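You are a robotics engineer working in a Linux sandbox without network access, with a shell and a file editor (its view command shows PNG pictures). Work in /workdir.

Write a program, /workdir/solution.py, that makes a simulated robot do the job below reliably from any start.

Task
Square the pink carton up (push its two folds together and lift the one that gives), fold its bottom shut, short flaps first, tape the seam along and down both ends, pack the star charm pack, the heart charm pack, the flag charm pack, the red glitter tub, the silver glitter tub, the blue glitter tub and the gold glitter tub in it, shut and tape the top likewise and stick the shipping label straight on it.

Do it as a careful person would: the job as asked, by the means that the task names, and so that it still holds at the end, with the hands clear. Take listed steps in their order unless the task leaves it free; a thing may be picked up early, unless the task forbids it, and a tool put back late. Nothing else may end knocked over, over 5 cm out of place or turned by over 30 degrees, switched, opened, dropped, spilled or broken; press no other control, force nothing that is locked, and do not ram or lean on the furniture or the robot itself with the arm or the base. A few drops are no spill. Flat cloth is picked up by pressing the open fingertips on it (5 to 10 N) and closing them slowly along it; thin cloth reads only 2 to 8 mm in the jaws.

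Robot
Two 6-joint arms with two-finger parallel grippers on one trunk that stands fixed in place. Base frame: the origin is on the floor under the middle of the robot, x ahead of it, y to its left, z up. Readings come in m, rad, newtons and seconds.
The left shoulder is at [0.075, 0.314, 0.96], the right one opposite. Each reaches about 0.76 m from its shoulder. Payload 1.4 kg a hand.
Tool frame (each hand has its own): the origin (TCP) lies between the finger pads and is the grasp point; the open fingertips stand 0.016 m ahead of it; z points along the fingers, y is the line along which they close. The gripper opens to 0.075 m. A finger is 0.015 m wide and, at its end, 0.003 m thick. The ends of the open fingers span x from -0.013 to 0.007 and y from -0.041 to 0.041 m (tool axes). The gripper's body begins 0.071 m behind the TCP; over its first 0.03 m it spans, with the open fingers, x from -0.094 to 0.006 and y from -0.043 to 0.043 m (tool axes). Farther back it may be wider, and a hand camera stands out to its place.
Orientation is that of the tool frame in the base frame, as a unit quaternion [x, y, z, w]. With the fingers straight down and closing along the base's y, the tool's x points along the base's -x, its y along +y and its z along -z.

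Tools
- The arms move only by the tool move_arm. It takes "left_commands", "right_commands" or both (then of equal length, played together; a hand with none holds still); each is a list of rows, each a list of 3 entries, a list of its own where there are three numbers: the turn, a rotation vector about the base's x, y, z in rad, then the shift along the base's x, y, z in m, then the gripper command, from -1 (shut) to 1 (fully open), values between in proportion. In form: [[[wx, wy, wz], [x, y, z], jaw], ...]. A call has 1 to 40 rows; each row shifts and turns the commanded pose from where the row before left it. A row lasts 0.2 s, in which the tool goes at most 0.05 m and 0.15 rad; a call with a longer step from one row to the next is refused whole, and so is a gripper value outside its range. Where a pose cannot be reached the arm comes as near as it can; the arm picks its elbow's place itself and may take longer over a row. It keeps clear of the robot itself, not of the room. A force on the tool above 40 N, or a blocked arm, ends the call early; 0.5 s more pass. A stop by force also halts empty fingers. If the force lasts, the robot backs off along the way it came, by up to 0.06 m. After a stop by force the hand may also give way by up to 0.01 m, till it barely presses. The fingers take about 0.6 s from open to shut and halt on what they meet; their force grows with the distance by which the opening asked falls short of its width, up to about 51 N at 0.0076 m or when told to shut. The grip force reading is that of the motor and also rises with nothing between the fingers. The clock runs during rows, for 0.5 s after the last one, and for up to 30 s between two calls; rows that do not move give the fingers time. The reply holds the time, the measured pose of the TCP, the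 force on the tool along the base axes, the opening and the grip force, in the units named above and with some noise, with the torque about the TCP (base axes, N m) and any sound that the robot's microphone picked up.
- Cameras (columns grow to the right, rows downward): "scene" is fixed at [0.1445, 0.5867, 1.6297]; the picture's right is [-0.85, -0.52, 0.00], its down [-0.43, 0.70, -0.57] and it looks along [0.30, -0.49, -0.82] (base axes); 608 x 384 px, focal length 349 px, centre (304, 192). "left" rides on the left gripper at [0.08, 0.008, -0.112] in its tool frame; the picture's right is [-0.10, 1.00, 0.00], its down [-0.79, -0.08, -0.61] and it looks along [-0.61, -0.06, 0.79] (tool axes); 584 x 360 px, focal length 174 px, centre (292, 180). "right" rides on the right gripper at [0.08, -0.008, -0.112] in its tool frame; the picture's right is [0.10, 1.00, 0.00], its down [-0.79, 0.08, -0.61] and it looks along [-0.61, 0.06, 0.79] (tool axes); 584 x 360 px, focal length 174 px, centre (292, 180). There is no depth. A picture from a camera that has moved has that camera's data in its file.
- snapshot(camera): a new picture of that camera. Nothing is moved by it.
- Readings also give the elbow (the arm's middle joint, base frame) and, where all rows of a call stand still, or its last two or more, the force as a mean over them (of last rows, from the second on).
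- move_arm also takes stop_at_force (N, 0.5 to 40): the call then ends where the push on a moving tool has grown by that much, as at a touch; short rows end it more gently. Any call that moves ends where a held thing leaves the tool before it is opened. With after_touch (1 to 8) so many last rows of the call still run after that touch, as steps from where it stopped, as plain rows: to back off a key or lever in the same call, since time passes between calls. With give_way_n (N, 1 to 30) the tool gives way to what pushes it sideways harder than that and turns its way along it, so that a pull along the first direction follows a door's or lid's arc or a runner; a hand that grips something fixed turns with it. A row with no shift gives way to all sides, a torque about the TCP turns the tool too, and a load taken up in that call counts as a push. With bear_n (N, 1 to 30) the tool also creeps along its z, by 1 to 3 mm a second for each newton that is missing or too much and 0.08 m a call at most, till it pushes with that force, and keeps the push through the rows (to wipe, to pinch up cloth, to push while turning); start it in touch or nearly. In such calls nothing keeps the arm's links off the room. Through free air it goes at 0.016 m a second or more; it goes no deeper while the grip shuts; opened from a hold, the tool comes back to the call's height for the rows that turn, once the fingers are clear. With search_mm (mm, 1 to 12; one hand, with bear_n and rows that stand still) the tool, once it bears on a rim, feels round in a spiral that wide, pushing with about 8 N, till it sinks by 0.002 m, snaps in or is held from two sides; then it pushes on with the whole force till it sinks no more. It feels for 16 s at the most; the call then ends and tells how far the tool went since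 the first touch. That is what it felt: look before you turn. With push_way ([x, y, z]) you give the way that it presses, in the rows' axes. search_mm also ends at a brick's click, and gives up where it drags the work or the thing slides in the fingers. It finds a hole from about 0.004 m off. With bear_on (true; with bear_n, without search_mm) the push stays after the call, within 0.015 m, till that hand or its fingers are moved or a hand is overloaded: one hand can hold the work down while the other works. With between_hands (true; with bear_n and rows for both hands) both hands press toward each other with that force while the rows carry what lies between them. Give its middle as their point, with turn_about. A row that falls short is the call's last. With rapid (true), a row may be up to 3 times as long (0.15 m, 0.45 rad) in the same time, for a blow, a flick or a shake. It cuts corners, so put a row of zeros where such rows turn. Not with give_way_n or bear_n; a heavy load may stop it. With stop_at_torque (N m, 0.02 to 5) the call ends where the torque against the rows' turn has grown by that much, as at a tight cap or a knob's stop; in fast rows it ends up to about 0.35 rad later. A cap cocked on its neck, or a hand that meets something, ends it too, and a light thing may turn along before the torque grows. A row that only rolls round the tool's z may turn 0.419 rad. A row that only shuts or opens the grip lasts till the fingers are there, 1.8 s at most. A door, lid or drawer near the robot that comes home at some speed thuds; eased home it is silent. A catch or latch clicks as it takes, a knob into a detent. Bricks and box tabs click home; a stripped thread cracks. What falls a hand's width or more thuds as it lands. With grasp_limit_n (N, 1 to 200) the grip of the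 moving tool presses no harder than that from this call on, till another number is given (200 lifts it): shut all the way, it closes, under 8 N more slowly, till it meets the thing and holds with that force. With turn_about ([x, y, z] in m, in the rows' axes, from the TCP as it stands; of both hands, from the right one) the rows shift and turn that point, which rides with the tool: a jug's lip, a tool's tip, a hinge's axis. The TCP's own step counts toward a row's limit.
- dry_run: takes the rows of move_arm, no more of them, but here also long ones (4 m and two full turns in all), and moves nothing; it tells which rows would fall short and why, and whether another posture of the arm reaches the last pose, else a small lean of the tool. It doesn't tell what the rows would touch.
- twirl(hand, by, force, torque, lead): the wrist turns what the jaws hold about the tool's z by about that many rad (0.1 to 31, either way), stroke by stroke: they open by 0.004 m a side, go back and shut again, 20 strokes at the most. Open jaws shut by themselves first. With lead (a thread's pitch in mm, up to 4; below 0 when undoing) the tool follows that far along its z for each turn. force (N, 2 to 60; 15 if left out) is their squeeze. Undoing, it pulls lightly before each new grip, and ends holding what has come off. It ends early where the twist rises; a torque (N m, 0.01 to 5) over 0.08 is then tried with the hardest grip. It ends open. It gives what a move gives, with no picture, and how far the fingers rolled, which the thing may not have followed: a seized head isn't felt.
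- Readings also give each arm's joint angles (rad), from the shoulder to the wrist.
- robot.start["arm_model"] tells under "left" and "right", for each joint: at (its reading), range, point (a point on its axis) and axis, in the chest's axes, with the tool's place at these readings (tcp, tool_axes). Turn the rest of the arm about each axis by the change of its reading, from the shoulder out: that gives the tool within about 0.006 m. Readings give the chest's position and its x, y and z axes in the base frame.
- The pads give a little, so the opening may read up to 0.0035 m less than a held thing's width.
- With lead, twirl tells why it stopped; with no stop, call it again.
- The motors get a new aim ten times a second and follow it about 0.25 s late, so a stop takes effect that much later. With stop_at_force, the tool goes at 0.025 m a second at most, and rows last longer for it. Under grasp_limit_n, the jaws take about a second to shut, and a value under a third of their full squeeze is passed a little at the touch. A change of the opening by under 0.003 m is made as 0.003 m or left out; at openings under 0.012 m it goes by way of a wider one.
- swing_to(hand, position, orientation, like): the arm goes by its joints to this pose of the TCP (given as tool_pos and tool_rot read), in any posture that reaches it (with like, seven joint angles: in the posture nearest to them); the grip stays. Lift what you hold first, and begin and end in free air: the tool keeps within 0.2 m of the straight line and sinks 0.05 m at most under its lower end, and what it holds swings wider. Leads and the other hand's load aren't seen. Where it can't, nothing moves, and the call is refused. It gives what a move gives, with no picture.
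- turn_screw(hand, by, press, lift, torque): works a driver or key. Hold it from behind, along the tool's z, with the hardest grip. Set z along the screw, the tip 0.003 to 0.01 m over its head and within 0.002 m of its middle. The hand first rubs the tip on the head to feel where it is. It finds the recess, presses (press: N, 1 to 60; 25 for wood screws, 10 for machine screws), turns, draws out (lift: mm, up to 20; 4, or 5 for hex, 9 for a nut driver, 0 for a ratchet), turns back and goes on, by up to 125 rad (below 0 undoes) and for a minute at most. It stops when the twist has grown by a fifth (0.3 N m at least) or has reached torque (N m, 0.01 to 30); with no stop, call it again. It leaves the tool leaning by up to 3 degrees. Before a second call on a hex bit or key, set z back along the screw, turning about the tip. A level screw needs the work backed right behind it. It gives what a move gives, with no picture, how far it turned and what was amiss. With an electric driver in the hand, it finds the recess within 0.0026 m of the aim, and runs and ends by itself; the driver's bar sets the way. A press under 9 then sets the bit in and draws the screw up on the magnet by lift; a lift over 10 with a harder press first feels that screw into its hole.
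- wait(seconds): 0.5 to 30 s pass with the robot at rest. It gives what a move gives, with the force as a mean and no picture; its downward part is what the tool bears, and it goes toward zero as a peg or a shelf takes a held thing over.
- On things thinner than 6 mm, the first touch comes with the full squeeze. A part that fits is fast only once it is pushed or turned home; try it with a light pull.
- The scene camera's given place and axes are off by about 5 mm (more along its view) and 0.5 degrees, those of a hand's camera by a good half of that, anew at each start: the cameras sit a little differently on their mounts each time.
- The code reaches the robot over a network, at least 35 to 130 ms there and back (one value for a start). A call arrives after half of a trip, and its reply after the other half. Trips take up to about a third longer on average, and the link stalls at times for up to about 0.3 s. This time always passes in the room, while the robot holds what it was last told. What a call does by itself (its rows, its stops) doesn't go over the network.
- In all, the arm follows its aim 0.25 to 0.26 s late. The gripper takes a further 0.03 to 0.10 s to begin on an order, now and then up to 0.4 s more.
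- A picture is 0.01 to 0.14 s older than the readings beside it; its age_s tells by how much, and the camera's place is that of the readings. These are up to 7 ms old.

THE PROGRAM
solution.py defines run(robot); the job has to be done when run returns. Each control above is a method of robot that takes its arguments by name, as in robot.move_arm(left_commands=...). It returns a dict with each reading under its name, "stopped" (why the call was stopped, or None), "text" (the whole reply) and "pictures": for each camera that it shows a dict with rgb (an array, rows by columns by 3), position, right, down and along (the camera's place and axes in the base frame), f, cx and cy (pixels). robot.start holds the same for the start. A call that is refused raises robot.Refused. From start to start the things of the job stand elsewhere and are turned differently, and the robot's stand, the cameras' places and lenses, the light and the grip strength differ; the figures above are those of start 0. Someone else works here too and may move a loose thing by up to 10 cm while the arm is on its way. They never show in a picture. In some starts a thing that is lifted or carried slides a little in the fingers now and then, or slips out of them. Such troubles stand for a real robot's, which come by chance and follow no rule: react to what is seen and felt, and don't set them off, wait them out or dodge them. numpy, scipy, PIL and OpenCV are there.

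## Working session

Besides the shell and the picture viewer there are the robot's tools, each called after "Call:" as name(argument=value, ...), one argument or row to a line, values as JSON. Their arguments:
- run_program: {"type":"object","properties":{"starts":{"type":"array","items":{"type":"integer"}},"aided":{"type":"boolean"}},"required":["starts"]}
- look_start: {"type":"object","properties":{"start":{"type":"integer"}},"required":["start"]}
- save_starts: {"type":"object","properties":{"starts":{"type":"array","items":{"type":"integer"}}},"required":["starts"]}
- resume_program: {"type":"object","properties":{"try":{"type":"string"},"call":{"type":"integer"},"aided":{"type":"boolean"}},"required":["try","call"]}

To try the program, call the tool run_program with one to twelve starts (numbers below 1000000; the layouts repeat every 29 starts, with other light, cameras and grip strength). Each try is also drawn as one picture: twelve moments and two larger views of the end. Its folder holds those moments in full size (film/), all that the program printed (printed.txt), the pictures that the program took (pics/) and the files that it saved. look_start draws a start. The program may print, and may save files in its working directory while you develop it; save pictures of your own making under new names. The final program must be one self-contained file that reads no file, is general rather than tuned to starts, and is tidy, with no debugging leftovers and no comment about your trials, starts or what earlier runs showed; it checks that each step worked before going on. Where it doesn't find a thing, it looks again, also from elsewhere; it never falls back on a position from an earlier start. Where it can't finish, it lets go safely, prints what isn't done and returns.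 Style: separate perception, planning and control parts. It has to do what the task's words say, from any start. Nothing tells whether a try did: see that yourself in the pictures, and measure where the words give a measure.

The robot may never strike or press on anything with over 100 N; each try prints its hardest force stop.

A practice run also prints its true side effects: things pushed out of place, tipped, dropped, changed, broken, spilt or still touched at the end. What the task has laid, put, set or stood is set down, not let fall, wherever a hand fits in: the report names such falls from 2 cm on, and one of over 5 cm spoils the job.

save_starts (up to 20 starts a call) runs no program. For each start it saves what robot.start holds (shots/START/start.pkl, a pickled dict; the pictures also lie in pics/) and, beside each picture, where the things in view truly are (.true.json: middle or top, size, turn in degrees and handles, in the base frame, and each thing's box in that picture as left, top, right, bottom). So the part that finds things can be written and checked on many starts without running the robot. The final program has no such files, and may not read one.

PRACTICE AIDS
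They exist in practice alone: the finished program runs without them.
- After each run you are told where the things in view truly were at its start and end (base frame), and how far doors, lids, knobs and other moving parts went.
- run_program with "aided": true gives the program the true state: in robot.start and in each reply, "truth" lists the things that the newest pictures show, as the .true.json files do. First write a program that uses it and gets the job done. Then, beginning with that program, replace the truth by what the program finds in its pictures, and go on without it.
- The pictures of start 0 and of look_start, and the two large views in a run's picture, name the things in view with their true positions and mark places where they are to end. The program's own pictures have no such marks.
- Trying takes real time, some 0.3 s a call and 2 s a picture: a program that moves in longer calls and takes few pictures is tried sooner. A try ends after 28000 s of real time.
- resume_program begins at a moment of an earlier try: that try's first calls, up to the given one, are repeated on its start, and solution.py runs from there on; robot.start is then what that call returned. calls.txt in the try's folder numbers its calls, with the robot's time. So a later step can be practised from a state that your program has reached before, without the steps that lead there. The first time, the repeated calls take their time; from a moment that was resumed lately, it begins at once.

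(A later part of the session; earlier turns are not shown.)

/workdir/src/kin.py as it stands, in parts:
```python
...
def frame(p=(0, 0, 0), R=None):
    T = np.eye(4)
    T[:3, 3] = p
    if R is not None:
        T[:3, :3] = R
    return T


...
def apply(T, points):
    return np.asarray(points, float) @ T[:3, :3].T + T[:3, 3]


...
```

Call:
run_program(
  starts=[6,35],
  aided=true,
)

```text
start 6: the program ran to its end; ended at 19 s after 19 calls; force stops 0; side effects: none; picture: runs/008_start6/film.png
truly, at the start (base frame, m): pink carton middle [0.425, -0.185, 0.742], turned -90.0 degrees; star charm pack middle [0.478, 0.131, 0.753], turned -69.0 degrees; pink carton inside top [0.38, -0.185, 0.818], turned -90.0 degrees; heart charm pack middle [0.355, 0.06, 0.753], turned -59.0 degrees; flag charm pack middle [0.457, -0.022, 0.753], turned -179.0 degrees; red glitter tub middle [0.265, -0.044, 0.758], turned -135.0 degrees; silver glitter tub middle [0.473, 0.048, 0.758], turned -3.0 degrees; blue glitter tub middle [0.278, 0.086, 0.758], turned 88.0 degrees; gold glitter tub middle [0.552, 0.169, 0.758], turned 70.0 degrees; shipping label middle [0.573, 0.07, 0.815], turned -90.0 degrees; pink carton left bottom flap middle [0.34, -0.15, 0.748], turned to 0.0 degrees (shut 90.0, open 0.0); pink carton front bottom flap middle [0.336, -0.185, 0.742], turned to 0.0 degrees (shut 90.0, open 0.0); pink carton left wall middle [0.425, -0.15, 0.748], turned to 2.0 degrees (shut 90.0, open 0.0); pink carton back bottom flap middle [0.336, -0.335, 0.751], turned to 0.0 degrees (shut 90.0, open 0.0); pink carton left top flap middle [0.51, -0.15, 0.748], turned to 0.0 degrees (shut 90.0, open 0.0); pink carton back wall middle [0.425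, -0.335, 0.751], turned to 178.0 degrees (shut 90.0, open 0.0)
truly, at the end (base frame, m): pink carton middle [0.42, -0.127, 0.742], turned -89.0 degrees; star charm pack middle [0.478, 0.131, 0.753], turned -69.0 degrees; pink carton inside top [0.375, -0.129, 0.819], turned -89.0 degrees; heart charm pack middle [0.355, 0.06, 0.753], turned -59.0 degrees; flag charm pack middle [0.46, 0.011, 0.753], turned 176.0 degrees; red glitter tub middle [0.265, -0.044, 0.758], turned -135.0 degrees; silver glitter tub middle [0.472, 0.055, 0.758], turned -7.0 degrees; blue glitter tub middle [0.278, 0.086, 0.758], turned 88.0 degrees; gold glitter tub middle [0.552, 0.169, 0.758], turned 70.0 degrees; shipping label middle [0.573, 0.07, 0.815], turned -90.0 degrees; pink carton left wall middle [0.419, -0.092, 0.748], turned to 2.0 degrees (shut 90.0, open 0.0); pink carton left top flap middle [0.504, -0.09, 0.748], turned to 0.1 degrees (shut 90.0, open 0.0); pink carton left bottom flap middle [0.334, -0.094, 0.748], turned to 0.3 degrees (shut 90.0, open 0.0); pink carton front bottom flap middle [0.331, -0.13, 0.742], turned to -0.1 degrees (shut 90.0, open 0.0); pink carton back wall middle [0.424, -0.277, 0.751], turned to 178.0 degrees (shut 90.0, open 0.0); pink carton right bottom flap middle [0.34, -0.315, 0.744], turned to -0.1 degrees (shut 90.0, open 0.0)
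truly, parts that move: pink carton left bottom flap turns from 90 (shut) to 0 (open) degrees: 0 at the start, 0 to 0.3 on the way, 0.3 at the end; pink carton front bottom flap turns from 90 (shut) to 0 (open) degrees: 0 at the start, -0.1 to 0 on the way, -0.1 at the end; pink carton left wall turns from 90 (shut) to 0 (open) degrees: 2 at the start, 2 to 2 on the way, 2 at the end; pink carton back bottom flap turns from 90 (shut) to 0 (open) degrees: 0 at the start, 0 to 0 on the way, 0 at the end; pink carton left top flap turns from 90 (shut) to 0 (open) degrees: 0 at the start, 0 to 0.1 on the way, 0.1 at the end; pink carton back wall turns from 90 (shut) to 0 (open) degrees: 178 at the start, 178 to 178 on the way, 178 at the end; pink carton right wall turns from 90 (shut) to 0 (open) degrees: 2 at the start, 2 to 2 on the way, 2 at the end; pink carton right bottom flap turns from 90 (shut) to 0 (open) degrees: -0 at the start, -0.5 to -0 on the way, -0.1 at the end
===========================================================================
====================================================================================================
====================================================================================================
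====================================================================================================
====================================================================================================
====================================================================================================
====================================================================================================
====================================================================================================
====================================================================================================
====================================================================================================
====================================================================================================
====================================================================================================
====================================================================================================
====================================================================================================
====================================================================================================
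====================================================================================================
====================================================================================================
====================================================================================================
====================================================================================================
====================================================================================================
====================================================================================================
====================================================================================================
====================================================================================================
====================================================================================================
====================================================================================================

start 35: the program ran to its end; ended at 20 s after 19 calls; force stops 0; side effects: parcel right is still touched; parcel left is still touched; picture: runs/008_start35/film.png
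truly, at the start (base frame, m): pink carton middle [0.425, -0.185, 0.742], turned -90.0 degrees; star charm pack middle [0.478, 0.131, 0.753], turned -69.0 degrees; pink carton inside top [0.38, -0.185, 0.818], turned -90.0 degrees; heart charm pack middle [0.355, 0.06, 0.753], turned -59.0 degrees; flag charm pack middle [0.457, -0.022, 0.753], turned -179.0 degrees; red glitter tub middle [0.265, -0.044, 0.758], turned -135.0 degrees; silver glitter tub middle [0.473, 0.048, 0.758], turned -3.0 degrees; blue glitter tub middle [0.278, 0.086, 0.758], turned 88.0 degrees; gold glitter tub middle [0.552, 0.169, 0.758], turned 70.0 degrees; shipping label middle [0.573, 0.07, 0.815], turned -90.0 degrees; pink carton left bottom flap middle [0.34, -0.15, 0.748], turned to 0.0 degrees (shut 90.0, open 0.0); pink carton front bottom flap middle [0.336, -0.185, 0.742], turned to 0.0 degrees (shut 90.0, open 0.0); ball of twine middle [0.4, 0.3, 0.775], turned 40.0 degrees; pink carton left wall middle [0.425, -0.15, 0.748], turned to 2.0 degrees (shut 90.0, open 0.0); pink carton back bottom flap middle [0.336, -0.335, 0.751], turned to 0.0 degrees (shut 90.0, open 0.0); pink carton left top flap middle [0.51, -0.15, 0.748], turned to 0.0 degrees (shut 90.0, open 0.0)
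truly, at the end (base frame, m): pink carton middle [0.422, -0.129, 0.813], turned -88.0 degrees; star charm pack middle [0.478, 0.131, 0.753], turned -69.0 degrees; pink carton inside top [0.382, -0.109, 0.89], turned -88.0 degrees; heart charm pack middle [0.355, 0.06, 0.753], turned -59.0 degrees; flag charm pack middle [0.458, 0.006, 0.753], turned 175.0 degrees; red glitter tub middle [0.265, -0.044, 0.758], turned -135.0 degrees; silver glitter tub middle [0.473, 0.05, 0.758], turned -4.0 degrees; blue glitter tub middle [0.278, 0.086, 0.758], turned 88.0 degrees; gold glitter tub middle [0.552, 0.169, 0.758], turned 70.0 degrees; shipping label middle [0.573, 0.07, 0.815], turned -90.0 degrees; pink carton left wall middle [0.421, -0.094, 0.81], turned to 2.0 degrees (shut 90.0, open 0.0); pink carton right wall middle [0.429, -0.307, 0.865], turned to 2.0 degrees (shut 90.0, open 0.0); pink carton left bottom flap middle [0.336, -0.095, 0.815], turned to 0.0 degrees (shut 90.0, open 0.0); pink carton right bottom flap middle [0.345, -0.308, 0.871], turned to -0.0 degrees (shut 90.0, open 0.0); pink carton left top flap middle [0.506, -0.092, 0.804], turned to 0.0 degrees (shut 90.0, open 0.0); pink carton back wall middle [0.428, -0.271, 0.862], turned to 178.0 degrees (shut 90.0, open 0.0)
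truly, parts that move: pink carton left bottom flap turns from 90 (shut) to 0 (open) degrees: 0 at the start, 0 to 0 on the way, 0 at the end; pink carton front bottom flap turns from 90 (shut) to 0 (open) degrees: 0 at the start, 0 to 0 on the way, 0 at the end; pink carton left wall turns from 90 (shut) to 0 (open) degrees: 2 at the start, 2 to 2 on the way, 2 at the end; pink carton back bottom flap turns from 90 (shut) to 0 (open) degrees: 0 at the start, 0 to 0 on the way, 0 at the end; pink carton left top flap turns from 90 (shut) to 0 (open) degrees: 0 at the start, 0 to 0 on the way, 0 at the end; pink carton right wall turns from 90 (shut) to 0 (open) degrees: 2 at the start, 2 to 2 on the way, 2 at the end; pink carton back wall turns from 90 (shut) to 0 (open) degrees: 178 at the start, 178 to 178 on the way, 178 at the end; pink carton right bottom flap turns from 90 (shut) to 0 (open) degrees: -0 at the start, -0 to -0 on the way, -0 at the end
===========================================================================
====================================================================================================
====================================================================================================
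====================================================================================================
====================================================================================================
====================================================================================================
====================================================================================================
====================================================================================================
====================================================================================================
====================================================================================================
====================================================================================================
====================================================================================================
====================================================================================================
====================================================================================================
====================================================================================================
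====================================================================================================
====================================================================================================
====================================================================================================
====================================================================================================
====================================================================================================
====================================================================================================
====================================================================================================
====================================================================================================
====================================================================================================
====================================================================================================
```

```bash
cd /workdir; cat > pr.sh <<'E'
#!/bin/bash
n=${1:-$(ls runs | tail -1 | cut -d_ -f1)}
for d in runs/${n}_*; do echo "## $d"; grep -v '^====' $d/printed.txt | cut -c1-${2:-220}; done
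E
chmod +x pr.sh; ./pr.sh
```

```text
## runs/008_start35
[2.4] above    l[416 -59 816] e[-2  1  2] F[-5  5  0] r[ 422 -473  853] e[ 2 -5 -1] F[-4  2  0] | C[0.425, -0.185, 0.742] y-90.0 t0 bw=178 lbf=0 ltf=0 lw=2 rw=2
[4.7] down     l[414 -58 746] e[-4  2  6] F[-6  6 12] r[ 416 -468  753] e[-4  1 11] F[-2 -3 15] | C[0.425, -0.185, 0.742] y-90.0 t0 bw=178 lbf=0 lw=2 rbf=-0 rw=2
-0.0010599451943792415 -0.007915935748476932
[7.4] touch    l[414 -58 746] e[-5  2  6] F[-5  5 11] r[ 419 -441  755] e[ -1 -24  -1] F[  0 -13  12] | C[0.424, -0.177, 0.742] y-90.0 t0 bw=178 lbf=0 ltf=0 lw=2 rbf=-0 rw=2
[8.6] a6       l[413 -58 746] e[-5  2  6] F[-4  5 12] r[ 421 -434  758] e[  2 -17  -8] F[ 0 -4 -3] | C[0.425, -0.168, 0.742] y-89.0 t0 bw=178 lbf=0 ltf=0 lw=2 rbf=-0 rw=2
[9.4] a12      l[413 -58 746] e[-5  2  6] F[-4  5 12] r[ 423 -434  773] e[  3 -17  -7] F[ 1 -6 -3] | C[0.425, -0.168, 0.746] y-89.0 t2 bw=178 lbf=0 ltf=0 lw=2 rbf=-0 rw=2
[10.5] a20      l[413 -58 746] e[-5  2  6] F[-4  5 13] r[ 426 -431  792] e[  6 -19  -8] F[ 0 -7 -2] | C[0.426, -0.168, 0.752] y-88.0 t5 bw=178 lbf=0 ltf=0 lw=2 rbf=-0 rw=2
[11.7] a30      l[413 -58 746] e[-5  2  6] F[-4  4 13] r[ 431 -428  812] e[ 11 -24  -9] F[ 2 -9 -2] | C[0.428, -0.167, 0.758] y-88.0 t8 bbf=0 bw=178 fbf=0 lbf=0 ltf=0 lw=2 rbf=-0 rw=2
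[12.7] a45      l[413 -58 746] e[-5  2  6] F[-3  4 13] r[ 436 -421  837] e[ 16 -34  -8] F[  4 -13   0] | C[0.429, -0.166, 0.765] y-87.0 t12 bbf=0 bw=178 fbf=0 lbf=0 ltf=0 lw=2 rbf=-0 rw=2
[14.0] a60      l[413 -58 746] e[-5  2  6] F[-4  5 12] r[ 440 -411  857] e[ 20 -52  -9] F[  4 -20   4] | C[0.43, -0.165, 0.771] y-86.0 t16 bbf=0 bw=178 fbf=0 lbf=0 ltf=0 lw=2 rbf=-0 rw=2
[15.5] a75      l[413 -58 747] e[-5  2  6] F[-4  4 14] r[ 449 -401  871] e[ 29 -74  -9] F[  5 -27   7] | C[0.433, -0.163, 0.776] y-85.0 t18 bw=178 fbf=0 lbf=0 ltf=0 lw=2 rbf=-0 rw=2
[16.8] a90      l[413 -55 746] e[-5  4  6] F[-3  5 16] r[ 465 -387  882] e[ 46 -95  -3] F[  5 -33  10] | C[0.439, -0.159, 0.779] y-81.0 t20 bw=178 fbf=0 lbf=0 ltf=0 lw=2 rbf=-0 rw=2
[19.6] end      l[410 -27 793] e[ -8  25 -11] F[-1  7 -5] r[ 425 -382  899] e[  6 -20  -5] F[-2 -5  1] | C[0.422, -0.129, 0.813] y-88.0 t16 bw=178 lbf=0 ltf=0 lw=2 rbf=-0 rw=2
## runs/008_start6
[3.3] above    l[419 -63 816] e[ 1 -4  1] F[-5  5 -1] r[ 418 -470  851] e[-1 -2 -3] F[-4  3  1] | C[0.425, -0.185, 0.742] y-90.0 t0 bw=178 fbf=0 lbf=0 ltf=0 lw=2
[5.5] down     l[414 -58 747] e[-4  2  6] F[-1  1 12] r[ 416 -468  752] e[-4  1 10] F[-2 -3 17] | C[0.425, -0.185, 0.742] y-90.0 t0 bw=178 fbf=0 lbf=0 ltf=0 lw=2
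-0.0017103807890174183 -0.0078390016286497
[7.9] touch    l[413 -58 746] e[-5  2  6] F[-1  2 14] r[ 420 -441  755] e[  1 -12   0] F[ 2 -8  6] | C[0.424, -0.175, 0.742] y-90.0 t0 bbf=0 bw=178 lbf=0 ltf=0 lw=2
[8.8] a6       l[413 -58 747] e[-5  2  6] F[-1  1 14] r[ 422 -437  760] e[ 3 -9 -5] F[ 2 -4 -3] | C[0.424, -0.169, 0.743] y-89.0 t1 bw=178 lbf=0 ltf=0 lw=2 rbf=-0 rw=2
[9.6] a12      l[413 -58 747] e[-5  2  6] F[-2  2 14] r[ 424 -435  775] e[  5 -10  -5] F[ 2 -6 -1] | C[0.425, -0.169, 0.747] y-89.0 t3 bw=178 lbf=0 ltf=0 lw=2 rbf=-0 rw=2
[10.5] a20      l[413 -58 747] e[-5  2  6] F[-1  2 14] r[ 425 -433  792] e[  5 -14  -7] F[ 2 -6 -3] | C[0.425, -0.169, 0.752] y-89.0 t5 bw=178 lbf=0 ltf=0 lw=2 rbf=-0 rw=2
[11.6] a30      l[413 -58 746] e[-5  2  6] F[-2  1 13] r[ 428 -429  814] e[  9 -21  -6] F[  4 -10  -1] | C[0.426, -0.168, 0.759] y-88.0 t9 bw=178 fbf=0 lbf=0 ltf=0 lw=2 rbf=-0 rw=2
[12.7] a45      l[413 -58 747] e[-5  2  6] F[-1  1 13] r[ 433 -422  836] e[ 13 -35  -8] F[  5 -14   1] | C[0.427, -0.167, 0.765] y-88.0 t12 bw=178 fbf=0 lbf=0 ltf=0 lw=2 rbf=-0 rw=2
[13.9] a60      l[413 -58 747] e[-6  2  6] F[-1  3 14] r[ 442 -412  857] e[ 22 -52  -9] F[  4 -20   4] | C[0.43, -0.165, 0.771] y-86.0 t16 bw=178 fbf=0 lbf=0 ltf=0 lw=2 rbf=-0 rw=2
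[15.2] a75      l[413 -54 746] e[-5  6  6] F[-2  5 16] r[ 450 -397  871] e[ 30 -71  -8] F[  4 -25   8] | C[0.433, -0.159, 0.776] y-85.0 t18 bw=178 fbf=0 lbf=0 ltf=0 lw=2 rbf=-0 rw=2
[16.4] a90      l[413 -44 746] e[-5 16  6] F[-2  8 19] r[ 460 -378  878] e[ 41 -87  -6] F[  5 -32  10] | C[0.438, -0.146, 0.778] y-83.0 t19 bw=178 fbf=0 lbf=0 ltf=0 lw=2 rbf=-0 rw=2
[18.9] end      l[418 -50 802] e[ 0  1 -2] F[ 1  0 -2] r[ 417 -365  904] e[-2 -3  0] F[-4  2  0] | C[0.42, -0.127, 0.742] y-89.0 t0 bw=178 fbf=-0 lbf=0 ltf=0 lw=2 rbf=-0 rw=2
```

```bash
cd /workdir; cat >> src/dev.py <<'E'
def pad():
    print(' '*2600+'.')
E
cat > lay.py <<'E'
import sys,json,glob; sys.path.insert(0,'/workdir/src')
from dev import *
def layout(i):
    T={}
    for f in glob.glob(f'/workdir/shots/{i}/pics/*.true.json'):
        for t in json.load(open(f))['things']: T[t['name']]=t
    ins=T['pink carton inside']; C=frame(ins['top'][:2]+[TABLE],rot(Z,(ins['yaw']+90)*D))@frame([0.045,0,0])
    return T,C
if __name__=='__main__':
  for i in range(29):
    T,C=layout(i)
    it=sorted([tuple(np.round(apply(inv(C),t['centre'])[:2]*1e3).astype(int)-[0,110]) for k,t in T.items() if 'tub' in k or 'pack' in k],key=lambda p:p[1])
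    al=np.array([t['centre'] for k,t in T.items() if 'tub' in k or 'pack' in k])
    print(i,np.round(C[:2,3],3),T['pink carton inside']['yaw']+90,'near',[(int(a),int(b)) for a,b in it[:3]],'items x',al[:,0].min(),al[:,0].max(),'y',al[:,1].min(),al[:,1].max(),'reach %.2f'%np.hypot(al[:,0]-.06,al[:,1]-.3).max())
E
python3 lay.py
```

```text
0 [ 0.515 -0.09 ] -5.0 near [(-144, 55), (-21, 59), (-115, 133)] items x 0.386 0.627 y 0.08 0.288 reach 0.57
1 [ 0.525 -0.235] 0.0 near [(59, 57), (-50, 85), (-142, 143)] items x 0.383 0.621 y -0.068 0.154 reach 0.64
2 [ 0.425 -0.185] 0.0 near [(106, 32), (-27, 66), (-117, 86)] items x 0.278 0.531 y -0.043 0.175 reach 0.58
3 [ 0.437 -0.142] -1.0 near [(17, 54), (-48, 100), (-113, 103)] items x 0.306 0.475 y 0.022 0.259 reach 0.48
4 [ 0.457 -0.23 ] -19.0 near [(-200, -105), (-208, -15), (-22, 57)] items x 0.269 0.501 y -0.16 0.13 reach 0.56
5 [ 0.504 -0.208] 11.0 near [(-115, 41), (39, 54), (-56, 96)] items x 0.362 0.593 y -0.082 0.221 reach 0.56
6 [ 0.425 -0.185] 0.0 near [(-160, 31), (32, 53), (48, 123)] items x 0.265 0.552 y -0.044 0.169 reach 0.51
7 [ 0.336 -0.263] 15.0 near [(202, -54), (100, 57), (203, 69)] items x 0.324 0.517 y -0.157 0.215 reach 0.65
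8 [ 0.485 -0.244] 7.0 near [(181, 20), (210, 106), (-5, 109)] items x 0.449 0.667 y -0.092 0.213 reach 0.71
9 [ 0.495 -0.134] 3.0 near [(-77, 50), (63, 66), (-83, 131)] items x 0.371 0.57 y 0.022 0.234 reach 0.55
10 [ 0.525 -0.135] 0.0 near [(-137, 67), (-26, 74), (83, 89)] items x 0.388 0.662 y 0.042 0.222 reach 0.61
11 [ 0.478 -0.187] 4.0 near [(-59, 69), (57, 118), (-109, 148)] items x 0.351 0.613 y -0.012 0.187 reach 0.57
12 [ 0.443 -0.226] 3.0 near [(-63, 85), (110, 99), (-117, 183)] items x 0.311 0.542 y -0.034 0.233 reach 0.57
13 [ 0.534 -0.14 ] 0.0 near [(-27, 58), (62, 66), (104, 156)] items x 0.451 0.638 y 0.028 0.317 reach 0.60
14 [ 0.548 -0.272] -13.0 near [(25, 77), (-172, 79), (-106, 121)] items x 0.412 0.614 y -0.095 0.131 reach 0.68
15 [ 0.444 -0.239] 2.0 near [(-31, 60), (125, 121), (31, 131)] items x 0.385 0.6 y -0.071 0.121 reach 0.59
16 [ 0.552 -0.21 ] -9.0 near [(-185, -36), (-86, 95), (23, 105)] items x 0.37 0.615 y -0.108 0.204 reach 0.63
17 [ 0.45  -0.149] 13.0 near [(145, 74), (21, 75), (-74, 140)] items x 0.322 0.556 y 0.036 0.275 reach 0.54
18 [ 0.405 -0.113] 3.0 near [(-24, 64), (130, 110), (52, 117)] items x 0.337 0.604 y 0.06 0.268 reach 0.54
19 [ 0.522 -0.22 ] 7.0 near [(-148, 3), (31, 62), (-56, 62)] items x 0.361 0.6 y -0.125 0.128 reach 0.58
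20 [ 0.536 -0.273] 3.0 near [(60, 81), (-29, 115), (-110, 167)] items x 0.402 0.719 y -0.079 0.197 reach 0.69
21 [ 0.495 -0.222] 6.0 near [(86, 52), (-39, 69), (-19, 149)] items x 0.437 0.645 y -0.052 0.196 reach 0.61
22 [ 0.498 -0.149] 0.0 near [(-146, 42), (-69, 51), (49, 54)] items x 0.352 0.583 y 0.003 0.231 reach 0.56
23 [ 0.528 -0.268] 4.0 near [(64, 118), (-31, 142), (-86, 211)] items x 0.401 0.706 y -0.036 0.179 reach 0.67
24 [ 0.504 -0.235] -2.0 near [(180, 27), (-43, 55), (-2, 129)] items x 0.467 0.689 y -0.104 0.197 reach 0.75
25 [ 0.432 -0.277] -7.0 near [(-165, 54), (-178, 118), (68, 150)] items x 0.283 0.546 y -0.095 0.148 reach 0.57
26 [ 0.423 -0.237] -5.0 near [(-50, 53), (59, 83), (-109, 159)] items x 0.338 0.538 y -0.07 0.181 reach 0.56
27 [ 0.51  -0.171] 0.0 near [(135, 54), (-27, 91), (149, 140)] items x 0.447 0.675 y -0.007 0.244 reach 0.66
28 [ 0.401 -0.202] 17.0 near [(206, 69), (16, 85), (131, 108)] items x 0.341 0.546 y -0.011 0.167 reach 0.56
```

```bash
cd /workdir && ls && ls runs && wc -l src/*.py && cat solution.py
```

```text
calib.pkl
calib.py
calib2.py
calib3.py
corr.pkl
lay.py
mont.py
pics
pr.sh
runs
shots
solution.py
src
start0
up.py
v
003_start0
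004_start0
005_start9
006_start10
006_start39
006_start6
007_start35
007_start6
007_start64
008_start35
008_start6
  101 src/ctl.py
   69 src/dev.py
  123 src/kin.py
  144 src/vis.py
  437 total
import sys; sys.path.insert(0,'/workdir/src')
from dev import *
def run(robot):
    g=Dev(robot); v=startno()//29
    ins=g.truth['pink carton inside']; yaw=(ins['yaw']+90)
    C=frame(ins['top'][:2]+[TABLE],rot(Z,yaw*D))@frame([0.045,0,0])
    P=lambda y,z,x=0: apply(C,[x,y,z])
    rr=[25,25][v]; push=[0.018,0.03][v]
    L=lambda y,z: tip(P(y,z),yaw=yaw,roll=-12,pitch=15)
    R=lambda y,z: tip(P(y,z),yaw=yaw,roll=rr,pitch=10)
    g.move(left=(L(0.122,0.06),-1),right=(R(-0.277,0.10),-1)); g.log('above')
    g.move(left=L(0.122,-0.014),right=R(-0.277,-0.012),speed=0.1,hold=2); g.log('down')
    dz=g.pose('right')[2,3]-R(0,0)[2,3]; print(dz,g.pose('left')[2,3]-L(0,0)[2,3])
    g.move(right=[R(-0.277,dz+0.005),R(-0.255+push,dz+0.003)],speed=0.04,hold=1); g.log('touch')
    g.look('left');g.look('right')
    for a in (6,12,20,30,45,60,75,90):
        k=max(0,1-a/45); r=0.155-0.02*min(1,a/45)
        y=-0.10-r*np.cos(a*D)+push*k; z=r*np.sin(a*D)-0.003+dz
        g.move(right=R(y,z),speed=0.08); g.log('a%d'%a)
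        if a in (20,60,90): g.look('scene')
    g.move(left=L(0.13,0.05),right=R(-0.17,0.15)); g.wait(1)
    g.look('scene'); g.log('end'); pad()
```

```bash
cd /workdir && cat src/kin.py src/ctl.py src/dev.py
```

```text
import numpy as np
from scipy.spatial.transform import Rotation

HANDS = ("left", "right")
SIDE = {"left": 1.0, "right": -1.0}
X, Y, Z = np.eye(3)
DOWN = np.diag([-1.0, 1.0, -1.0])
TABLE = 0.74


def vec(*values):
    return np.array(values, float)


def unit(v):
    return np.asarray(v, float) / np.linalg.norm(v)


def rot(axis, angle):
    return Rotation.from_rotvec(np.asarray(axis, float) * angle).as_matrix()


def rotvec(R):
    return Rotation.from_matrix(R).as_rotvec()


def wrap(angle, period=2 * np.pi):
    return (angle + period / 2) % period - period / 2


def frame(p=(0, 0, 0), R=None):
    T = np.eye(4)
    T[:3, 3] = p
    if R is not None:
        T[:3, :3] = R
    return T


def inv(T):
    return frame(-T[:3, :3].T @ T[:3, 3], T[:3, :3].T)


def apply(T, points):
    return np.asarray(points, float) @ T[:3, :3].T + T[:3, 3]


def shifted(T, shift):
    return frame(T[:3, 3] + shift, T[:3, :3])


def axes(z, x=None, y=None):
    """The orientation with its z exactly and its x or y as nearly as given."""
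    z = unit(z)
    if x is None:
        x = np.cross(y, z)
    x = unit(np.asarray(x, float) - np.dot(x, z) * z)
    return np.column_stack([x, np.cross(z, x), z])


def blend(A, B, s):
    turn = rotvec(B[:3, :3] @ A[:3, :3].T)
    return frame(A[:3, 3] + s * (B[:3, 3] - A[:3, 3]), rot(turn, s) @ A[:3, :3])


def gap(A, B):
    """Distance and angle between two poses."""
    return np.linalg.norm(B[:3, 3] - A[:3, 3]), np.linalg.norm(rotvec(B[:3, :3] @ A[:3, :3].T))


class Arm:
    """Closed-form kinematics of one arm; joint values as the robot reads them, without the fixed third."""

    LOW = vec(-2.583, -1.536, 0.035, -1.536, 0.035, -2.059)
    HIGH = vec(3.019, 2.059, 3.054, 1.536, 3.107, 2.059)
    UPPER, FORE, FORE_TILT = 0.264, np.hypot(0.245, 0.06), np.arctan2(0.06, 0.245)
    WRIST, TCP = 0.074, vec(0.044, 0.0, 0.1663)
    AHEAD = np.array([[0.0, 0, 1], [0, 1, 0], [-1, 0, 0]])

    def __init__(self, hand):
        self.sign = -SIDE[hand]
        self.base = vec(0.06, 0.3 * SIDE[hand], 0.96)

    def links(self, q):
        """Shoulder, elbow, wrist pitch and wrist centre points, and the tool's pose."""
        R = rot(Z, self.sign * q[0])
        shoulder = self.base + R @ (0.02 * X)
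        R = R @ rot(Y, q[1])
        elbow = shoulder + R @ (self.UPPER * Z)
        R = R @ rot(Y, q[2] - np.pi / 2)
        pitch = elbow + R @ vec(0.245, 0, 0.06)
        R = R @ rot(Y, q[3])
        centre = pitch + R @ (self.WRIST * X)
        R = R @ rot(Z, -self.sign * (q[4] - np.pi / 2)) @ rot(X, self.sign * q[5]) @ self.AHEAD
        return shoulder, elbow, pitch, centre, frame(centre + R @ self.TCP, R)

    def pose(self, q):
        return self.links(q)[-1]

    def solve(self, T):
        """Joint values for a pose and the least room (rad) they have to their ends; negative if out of reach."""
        R = T[:3, :3]
        w = T[:3, 3] - R @ self.TCP - self.base
        heading = np.arctan2(w[1], w[0])
        M = rot(Z, -heading) @ R @ self.AHEAD.T
        pitch = np.arctan2(-M[2, 0], M[0, 0])
        yaw = np.arcsin(np.clip(M[1, 0], -1, 1))
        roll = np.arctan2(-M[1, 2], M[1, 1])
        if pitch < -np.pi / 2:
            pitch += 2 * np.pi
        r = np.hypot(w[0], w[1]) - 0.02 - self.WRIST * np.cos(pitch)
        h = w[2] + self.WRIST * np.sin(pitch)
        span = np.hypot(r, h)
        cosine = (span ** 2 - self.UPPER ** 2 - self.FORE ** 2) / (2 * self.UPPER * self.FORE)
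        bend = np.arccos(np.clip(cosine, -1, 1))
        q2 = np.arctan2(r, h) - np.arctan2(self.FORE * np.sin(bend), self.UPPER + self.FORE * np.cos(bend))
        q3 = bend + self.FORE_TILT
        q = vec(self.sign * heading, q2, q3, pitch - q2 - q3 + np.pi / 2,
                np.pi / 2 - self.sign * yaw, self.sign * roll)
        room = min((q - self.LOW).min(), (self.HIGH - q).min(), bend - 0.1)
        return q, (room if cosine < 1 else -0.1 - (cosine - 1))


ARMS = {hand: Arm(hand) for hand in HANDS}
from kin import *


class Rig:
    """The two arms, moved by absolute poses; keeps track of what is commanded."""

    def __init__(self, robot):
        self.robot = robot
        self.now = robot.start
        self.offset = {h: np.zeros(6) for h in HANDS}
        self.aim = {h: self.pose(h) for h in HANDS}
        self.jaw = {h: float(np.clip(self.width(h) / 0.0375 - 1, -1, 1)) for h in HANDS}

    def read_pose(self, hand):
        return frame(self.now[hand + "_tool_pos"], Rotation.from_quat(self.now[hand + "_tool_rot"]).as_matrix())

    def to_true(self, hand, T, sign=1):
        """A pose as the motors read it, turned into the true one (or back, with sign -1)."""
        arm = ARMS[hand]
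        q = arm.solve(T)[0]
        return arm.pose(q + sign * self.offset[hand]) @ inv(arm.pose(q)) @ T

    def pose(self, hand):
        return self.to_true(hand, self.read_pose(hand))

    def set_offsets(self, offsets):
        sent = {h: self.to_true(h, self.aim[h], -1) for h in HANDS}
        self.offset = offsets
        self.aim = {h: self.to_true(h, sent[h]) for h in HANDS}

    def joints(self, hand):
        return np.delete(np.array(self.now[hand + "_joint angles"], float), 2)

    def width(self, hand):
        return self.now[hand + "_width"]

    def force(self, hand):
        return np.array(self.now.get(hand + "_mean force", self.now[hand + "_contact_force"]), float)

    def play(self, paths, **options):
        """Runs equally long lists of (pose, jaw), one row each; False if the robot ended them early."""
        count = len(next(iter(paths.values())))
        for hand, path in paths.items():
            for T, _ in path:
                q, room = ARMS[hand].solve(self.to_true(hand, T, -1))
                if room < 0:
                    print('UNREACHABLE', hand, T[:3, 3], q, room)
                    break
        for first in range(0, count, 40):
            rows = {}
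            for hand, path in paths.items():
                rows[hand + "_commands"] = []
                for T, jaw in path[first:first + 40]:
                    a, b = self.to_true(hand, self.aim[hand], -1), self.to_true(hand, T, -1)
                    rows[hand + "_commands"].append([rotvec(b[:3, :3] @ a[:3, :3].T).tolist(),
                                                     (b[:3, 3] - a[:3, 3]).tolist(), float(jaw)])
                    self.aim[hand], self.jaw[hand] = T, jaw
            self.now = self.robot.move_arm(**rows, **options)
            if self.now["stopped"] or any("out of reach" in key for key in self.now):
                print('STOP', self.now["stopped"], [(k, v) for k, v in self.now.items() if "out of reach" in k])
                for hand in paths:
                    self.aim[hand] = self.pose(hand)
                return False
        return True

    def rows(self, start, jaw, legs, speed, turn):
        """Rows along straight legs; a leg is a pose, a jaw value or both."""
        rows = []
        for leg in legs:
            goal, goal_jaw = leg if isinstance(leg, tuple) else (leg, jaw) if np.ndim(leg) else (start, leg)
            distance, angle = gap(start, goal)
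            steps = max(1, int(np.ceil(max(distance / (0.2 * speed), angle / (0.2 * turn)) - 1e-9)))
            rows += [(blend(start, goal, (i + 1) / steps), goal_jaw) for i in range(steps)]
            start, jaw = goal, goal_jaw
        return rows

    def move(self, speed=0.23, turn=0.69, hold=0, **arguments):
        legs = {h: arguments.pop(h) for h in HANDS if h in arguments}
        paths = {h: self.rows(self.aim[h], self.jaw[h], v if isinstance(v, list) else [v], speed, turn)
                 for h, v in legs.items()}
        count = max(len(p) for p in paths.values()) + hold
        return self.play({h: p + [p[-1]] * (count - len(p)) for h, p in paths.items()}, **arguments)

    def sweep(self, hand, goal, speed=0.23, turn=0.69):
        """Poses from the commanded one to a goal along a straight line in joint space."""
        arm = ARMS[hand]
        a, b = arm.solve(self.aim[hand])[0], arm.solve(goal)[0]
        steps = 1
        while True:
            poses = [self.aim[hand]] + [arm.pose(a + (b - a) * (i + 1) / steps) for i in range(steps - 1)] + [goal]
            if all(d <= 0.2 * speed and r <= 0.2 * turn for d, r in map(gap, poses, poses[1:])):
                return poses[1:]
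            steps += 1

    def wait(self, seconds):
        self.now = self.robot.wait(seconds=seconds)

    def look(self, camera):
        reply = self.robot.snapshot(camera=camera)
        self.shot = reply
        return reply["pictures"][camera]
import pickle, time, os
from ctl import *
np.set_printoptions(precision=4, suppress=True, linewidth=200)
D=np.pi/180
OFF={10:([-0.45,1.9,-1.9,2.7,-0.55,0.45],[0.1,0.55,-1.05,0.9,0.8,-2.8]),6:([-0.8,2.9,-2.15,3.2,-0.6,1.2],[-1.0,1.6,-2.4,3.0,-2.9,-0.8])}
class Dev(Rig):
    n=0
    def __init__(self, robot):
        super().__init__(robot)
        self.truth={}
        self.t0=time.time()
        self.note(robot.start)
        k=startno()%29
        if k in OFF: self.set_offsets({h:np.array(o)*D for h,o in zip(HANDS,OFF[k])})
    def note(self, reply):
        for t in reply.get('truth') or []: self.truth[t['name']]=t
    def look(self, camera, tag=''):
        p=super().look(camera)
        self.note(self.shot)
        Dev.n+=1
        d=dict(p); d.update(camera=camera,tag=tag,truth=self.shot.get('truth'),now={k:v for k,v in self.now.items() if k not in('pictures','truth','text')})
        pickle.dump(d,open(f's{Dev.n:03d}_{camera}_{tag}.pkl','wb'))
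        return p
    def show(self, tag='', hands=HANDS):
        s=f"[{self.now['time']:.1f}|{time.time()-self.t0:.0f}] {tag}"
        for h in hands:
            P=self.pose(h);A=self.aim[h]
            s+=f"\n   {h[0]} p{P[:3,3]} e{np.round((P[:3,3]-A[:3,3])*1e3,1)} r{np.round(rotvec(P[:3,:3]@A[:3,:3].T)/D,1)} F{np.round(self.force(h),1)} w{self.width(h)} q{np.round(self.joints(h),2)}"
        ex={k:v for k,v in self.now.items() if not k.startswith(('left_','right_','chest','time','text','truth','pictures','stopped','left joints','right joints'))}
        if ex: s+='\n   '+str(ex)
        print(s,flush=True)
    def tell(self, word='carton'):
        for t in self.shot.get('truth') or []:
            if word in t['name']: print('   T',t['name'].replace('pink carton',''),{k:v for k,v in t.items() if k in('centre','top','now','yaw','tilt')})
def cam_pose(hand, at, eye_dir, dist, up):
    """tool pose whose camera looks at `at` along eye_dir from dist; picture-down roughly along up"""
    s=SIDE[hand]
    C=frame([0.08,0.008*s,-0.112],axes([-0.61,-0.06*s,0.79],x=[-0.10*s,1,0]))
    W=frame(np.asarray(at)-unit(eye_dir)*dist,axes(eye_dir,y=up))
    return W@inv(C)
def tool(p,yaw=0,pitch=0,roll=0,spin=0):
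    return frame(p,rot(Z,yaw*D)@rot(Y,-pitch*D)@rot(X,roll*D)@DOWN@rot(Z,spin*D))
def tip(p,**k):
    T=tool(p,**k); return T@frame([0.003,0,-0.016])
def startno():
    return int(os.getcwd().split('start')[-1].split('_')[0])

def _st(self):
    self.note(self.now)
    cur={t['name']:t for t in self.now.get('truth') or []}
    o=[]
    for k,t in cur.items():
        if k=='pink carton': o.append(f"C{t['centre']} y{t['yaw']} t{t['tilt']}")
        elif 'carton' in k and 'now' in t: o.append(''.join(w[0] for w in k.split()[2:])+f"={t['now']:.0f}")
    return ' '.join(sorted(o))
Dev.st=_st
def _log(self,tag,hands=HANDS):
    s=f"[{self.now['time']:.1f}] {tag:8s}"
    for h in hands:
        P=self.pose(h);A=self.aim[h]
        s+=f" {h[0]}{np.round(P[:3,3]*1e3).astype(int)} e{np.round((P[:3,3]-A[:3,3])*1e3).astype(int)} F{np.round(self.force(h)).astype(int)}"
    print(s,'|',self.st(),flush=True)
Dev.log=_log
def pad():
    print('\n'.join(['.'*50]*40))
def pad():
    print('\n'.join(['='*100]*45))
def pad():
    print(' '*2600+'.')
```

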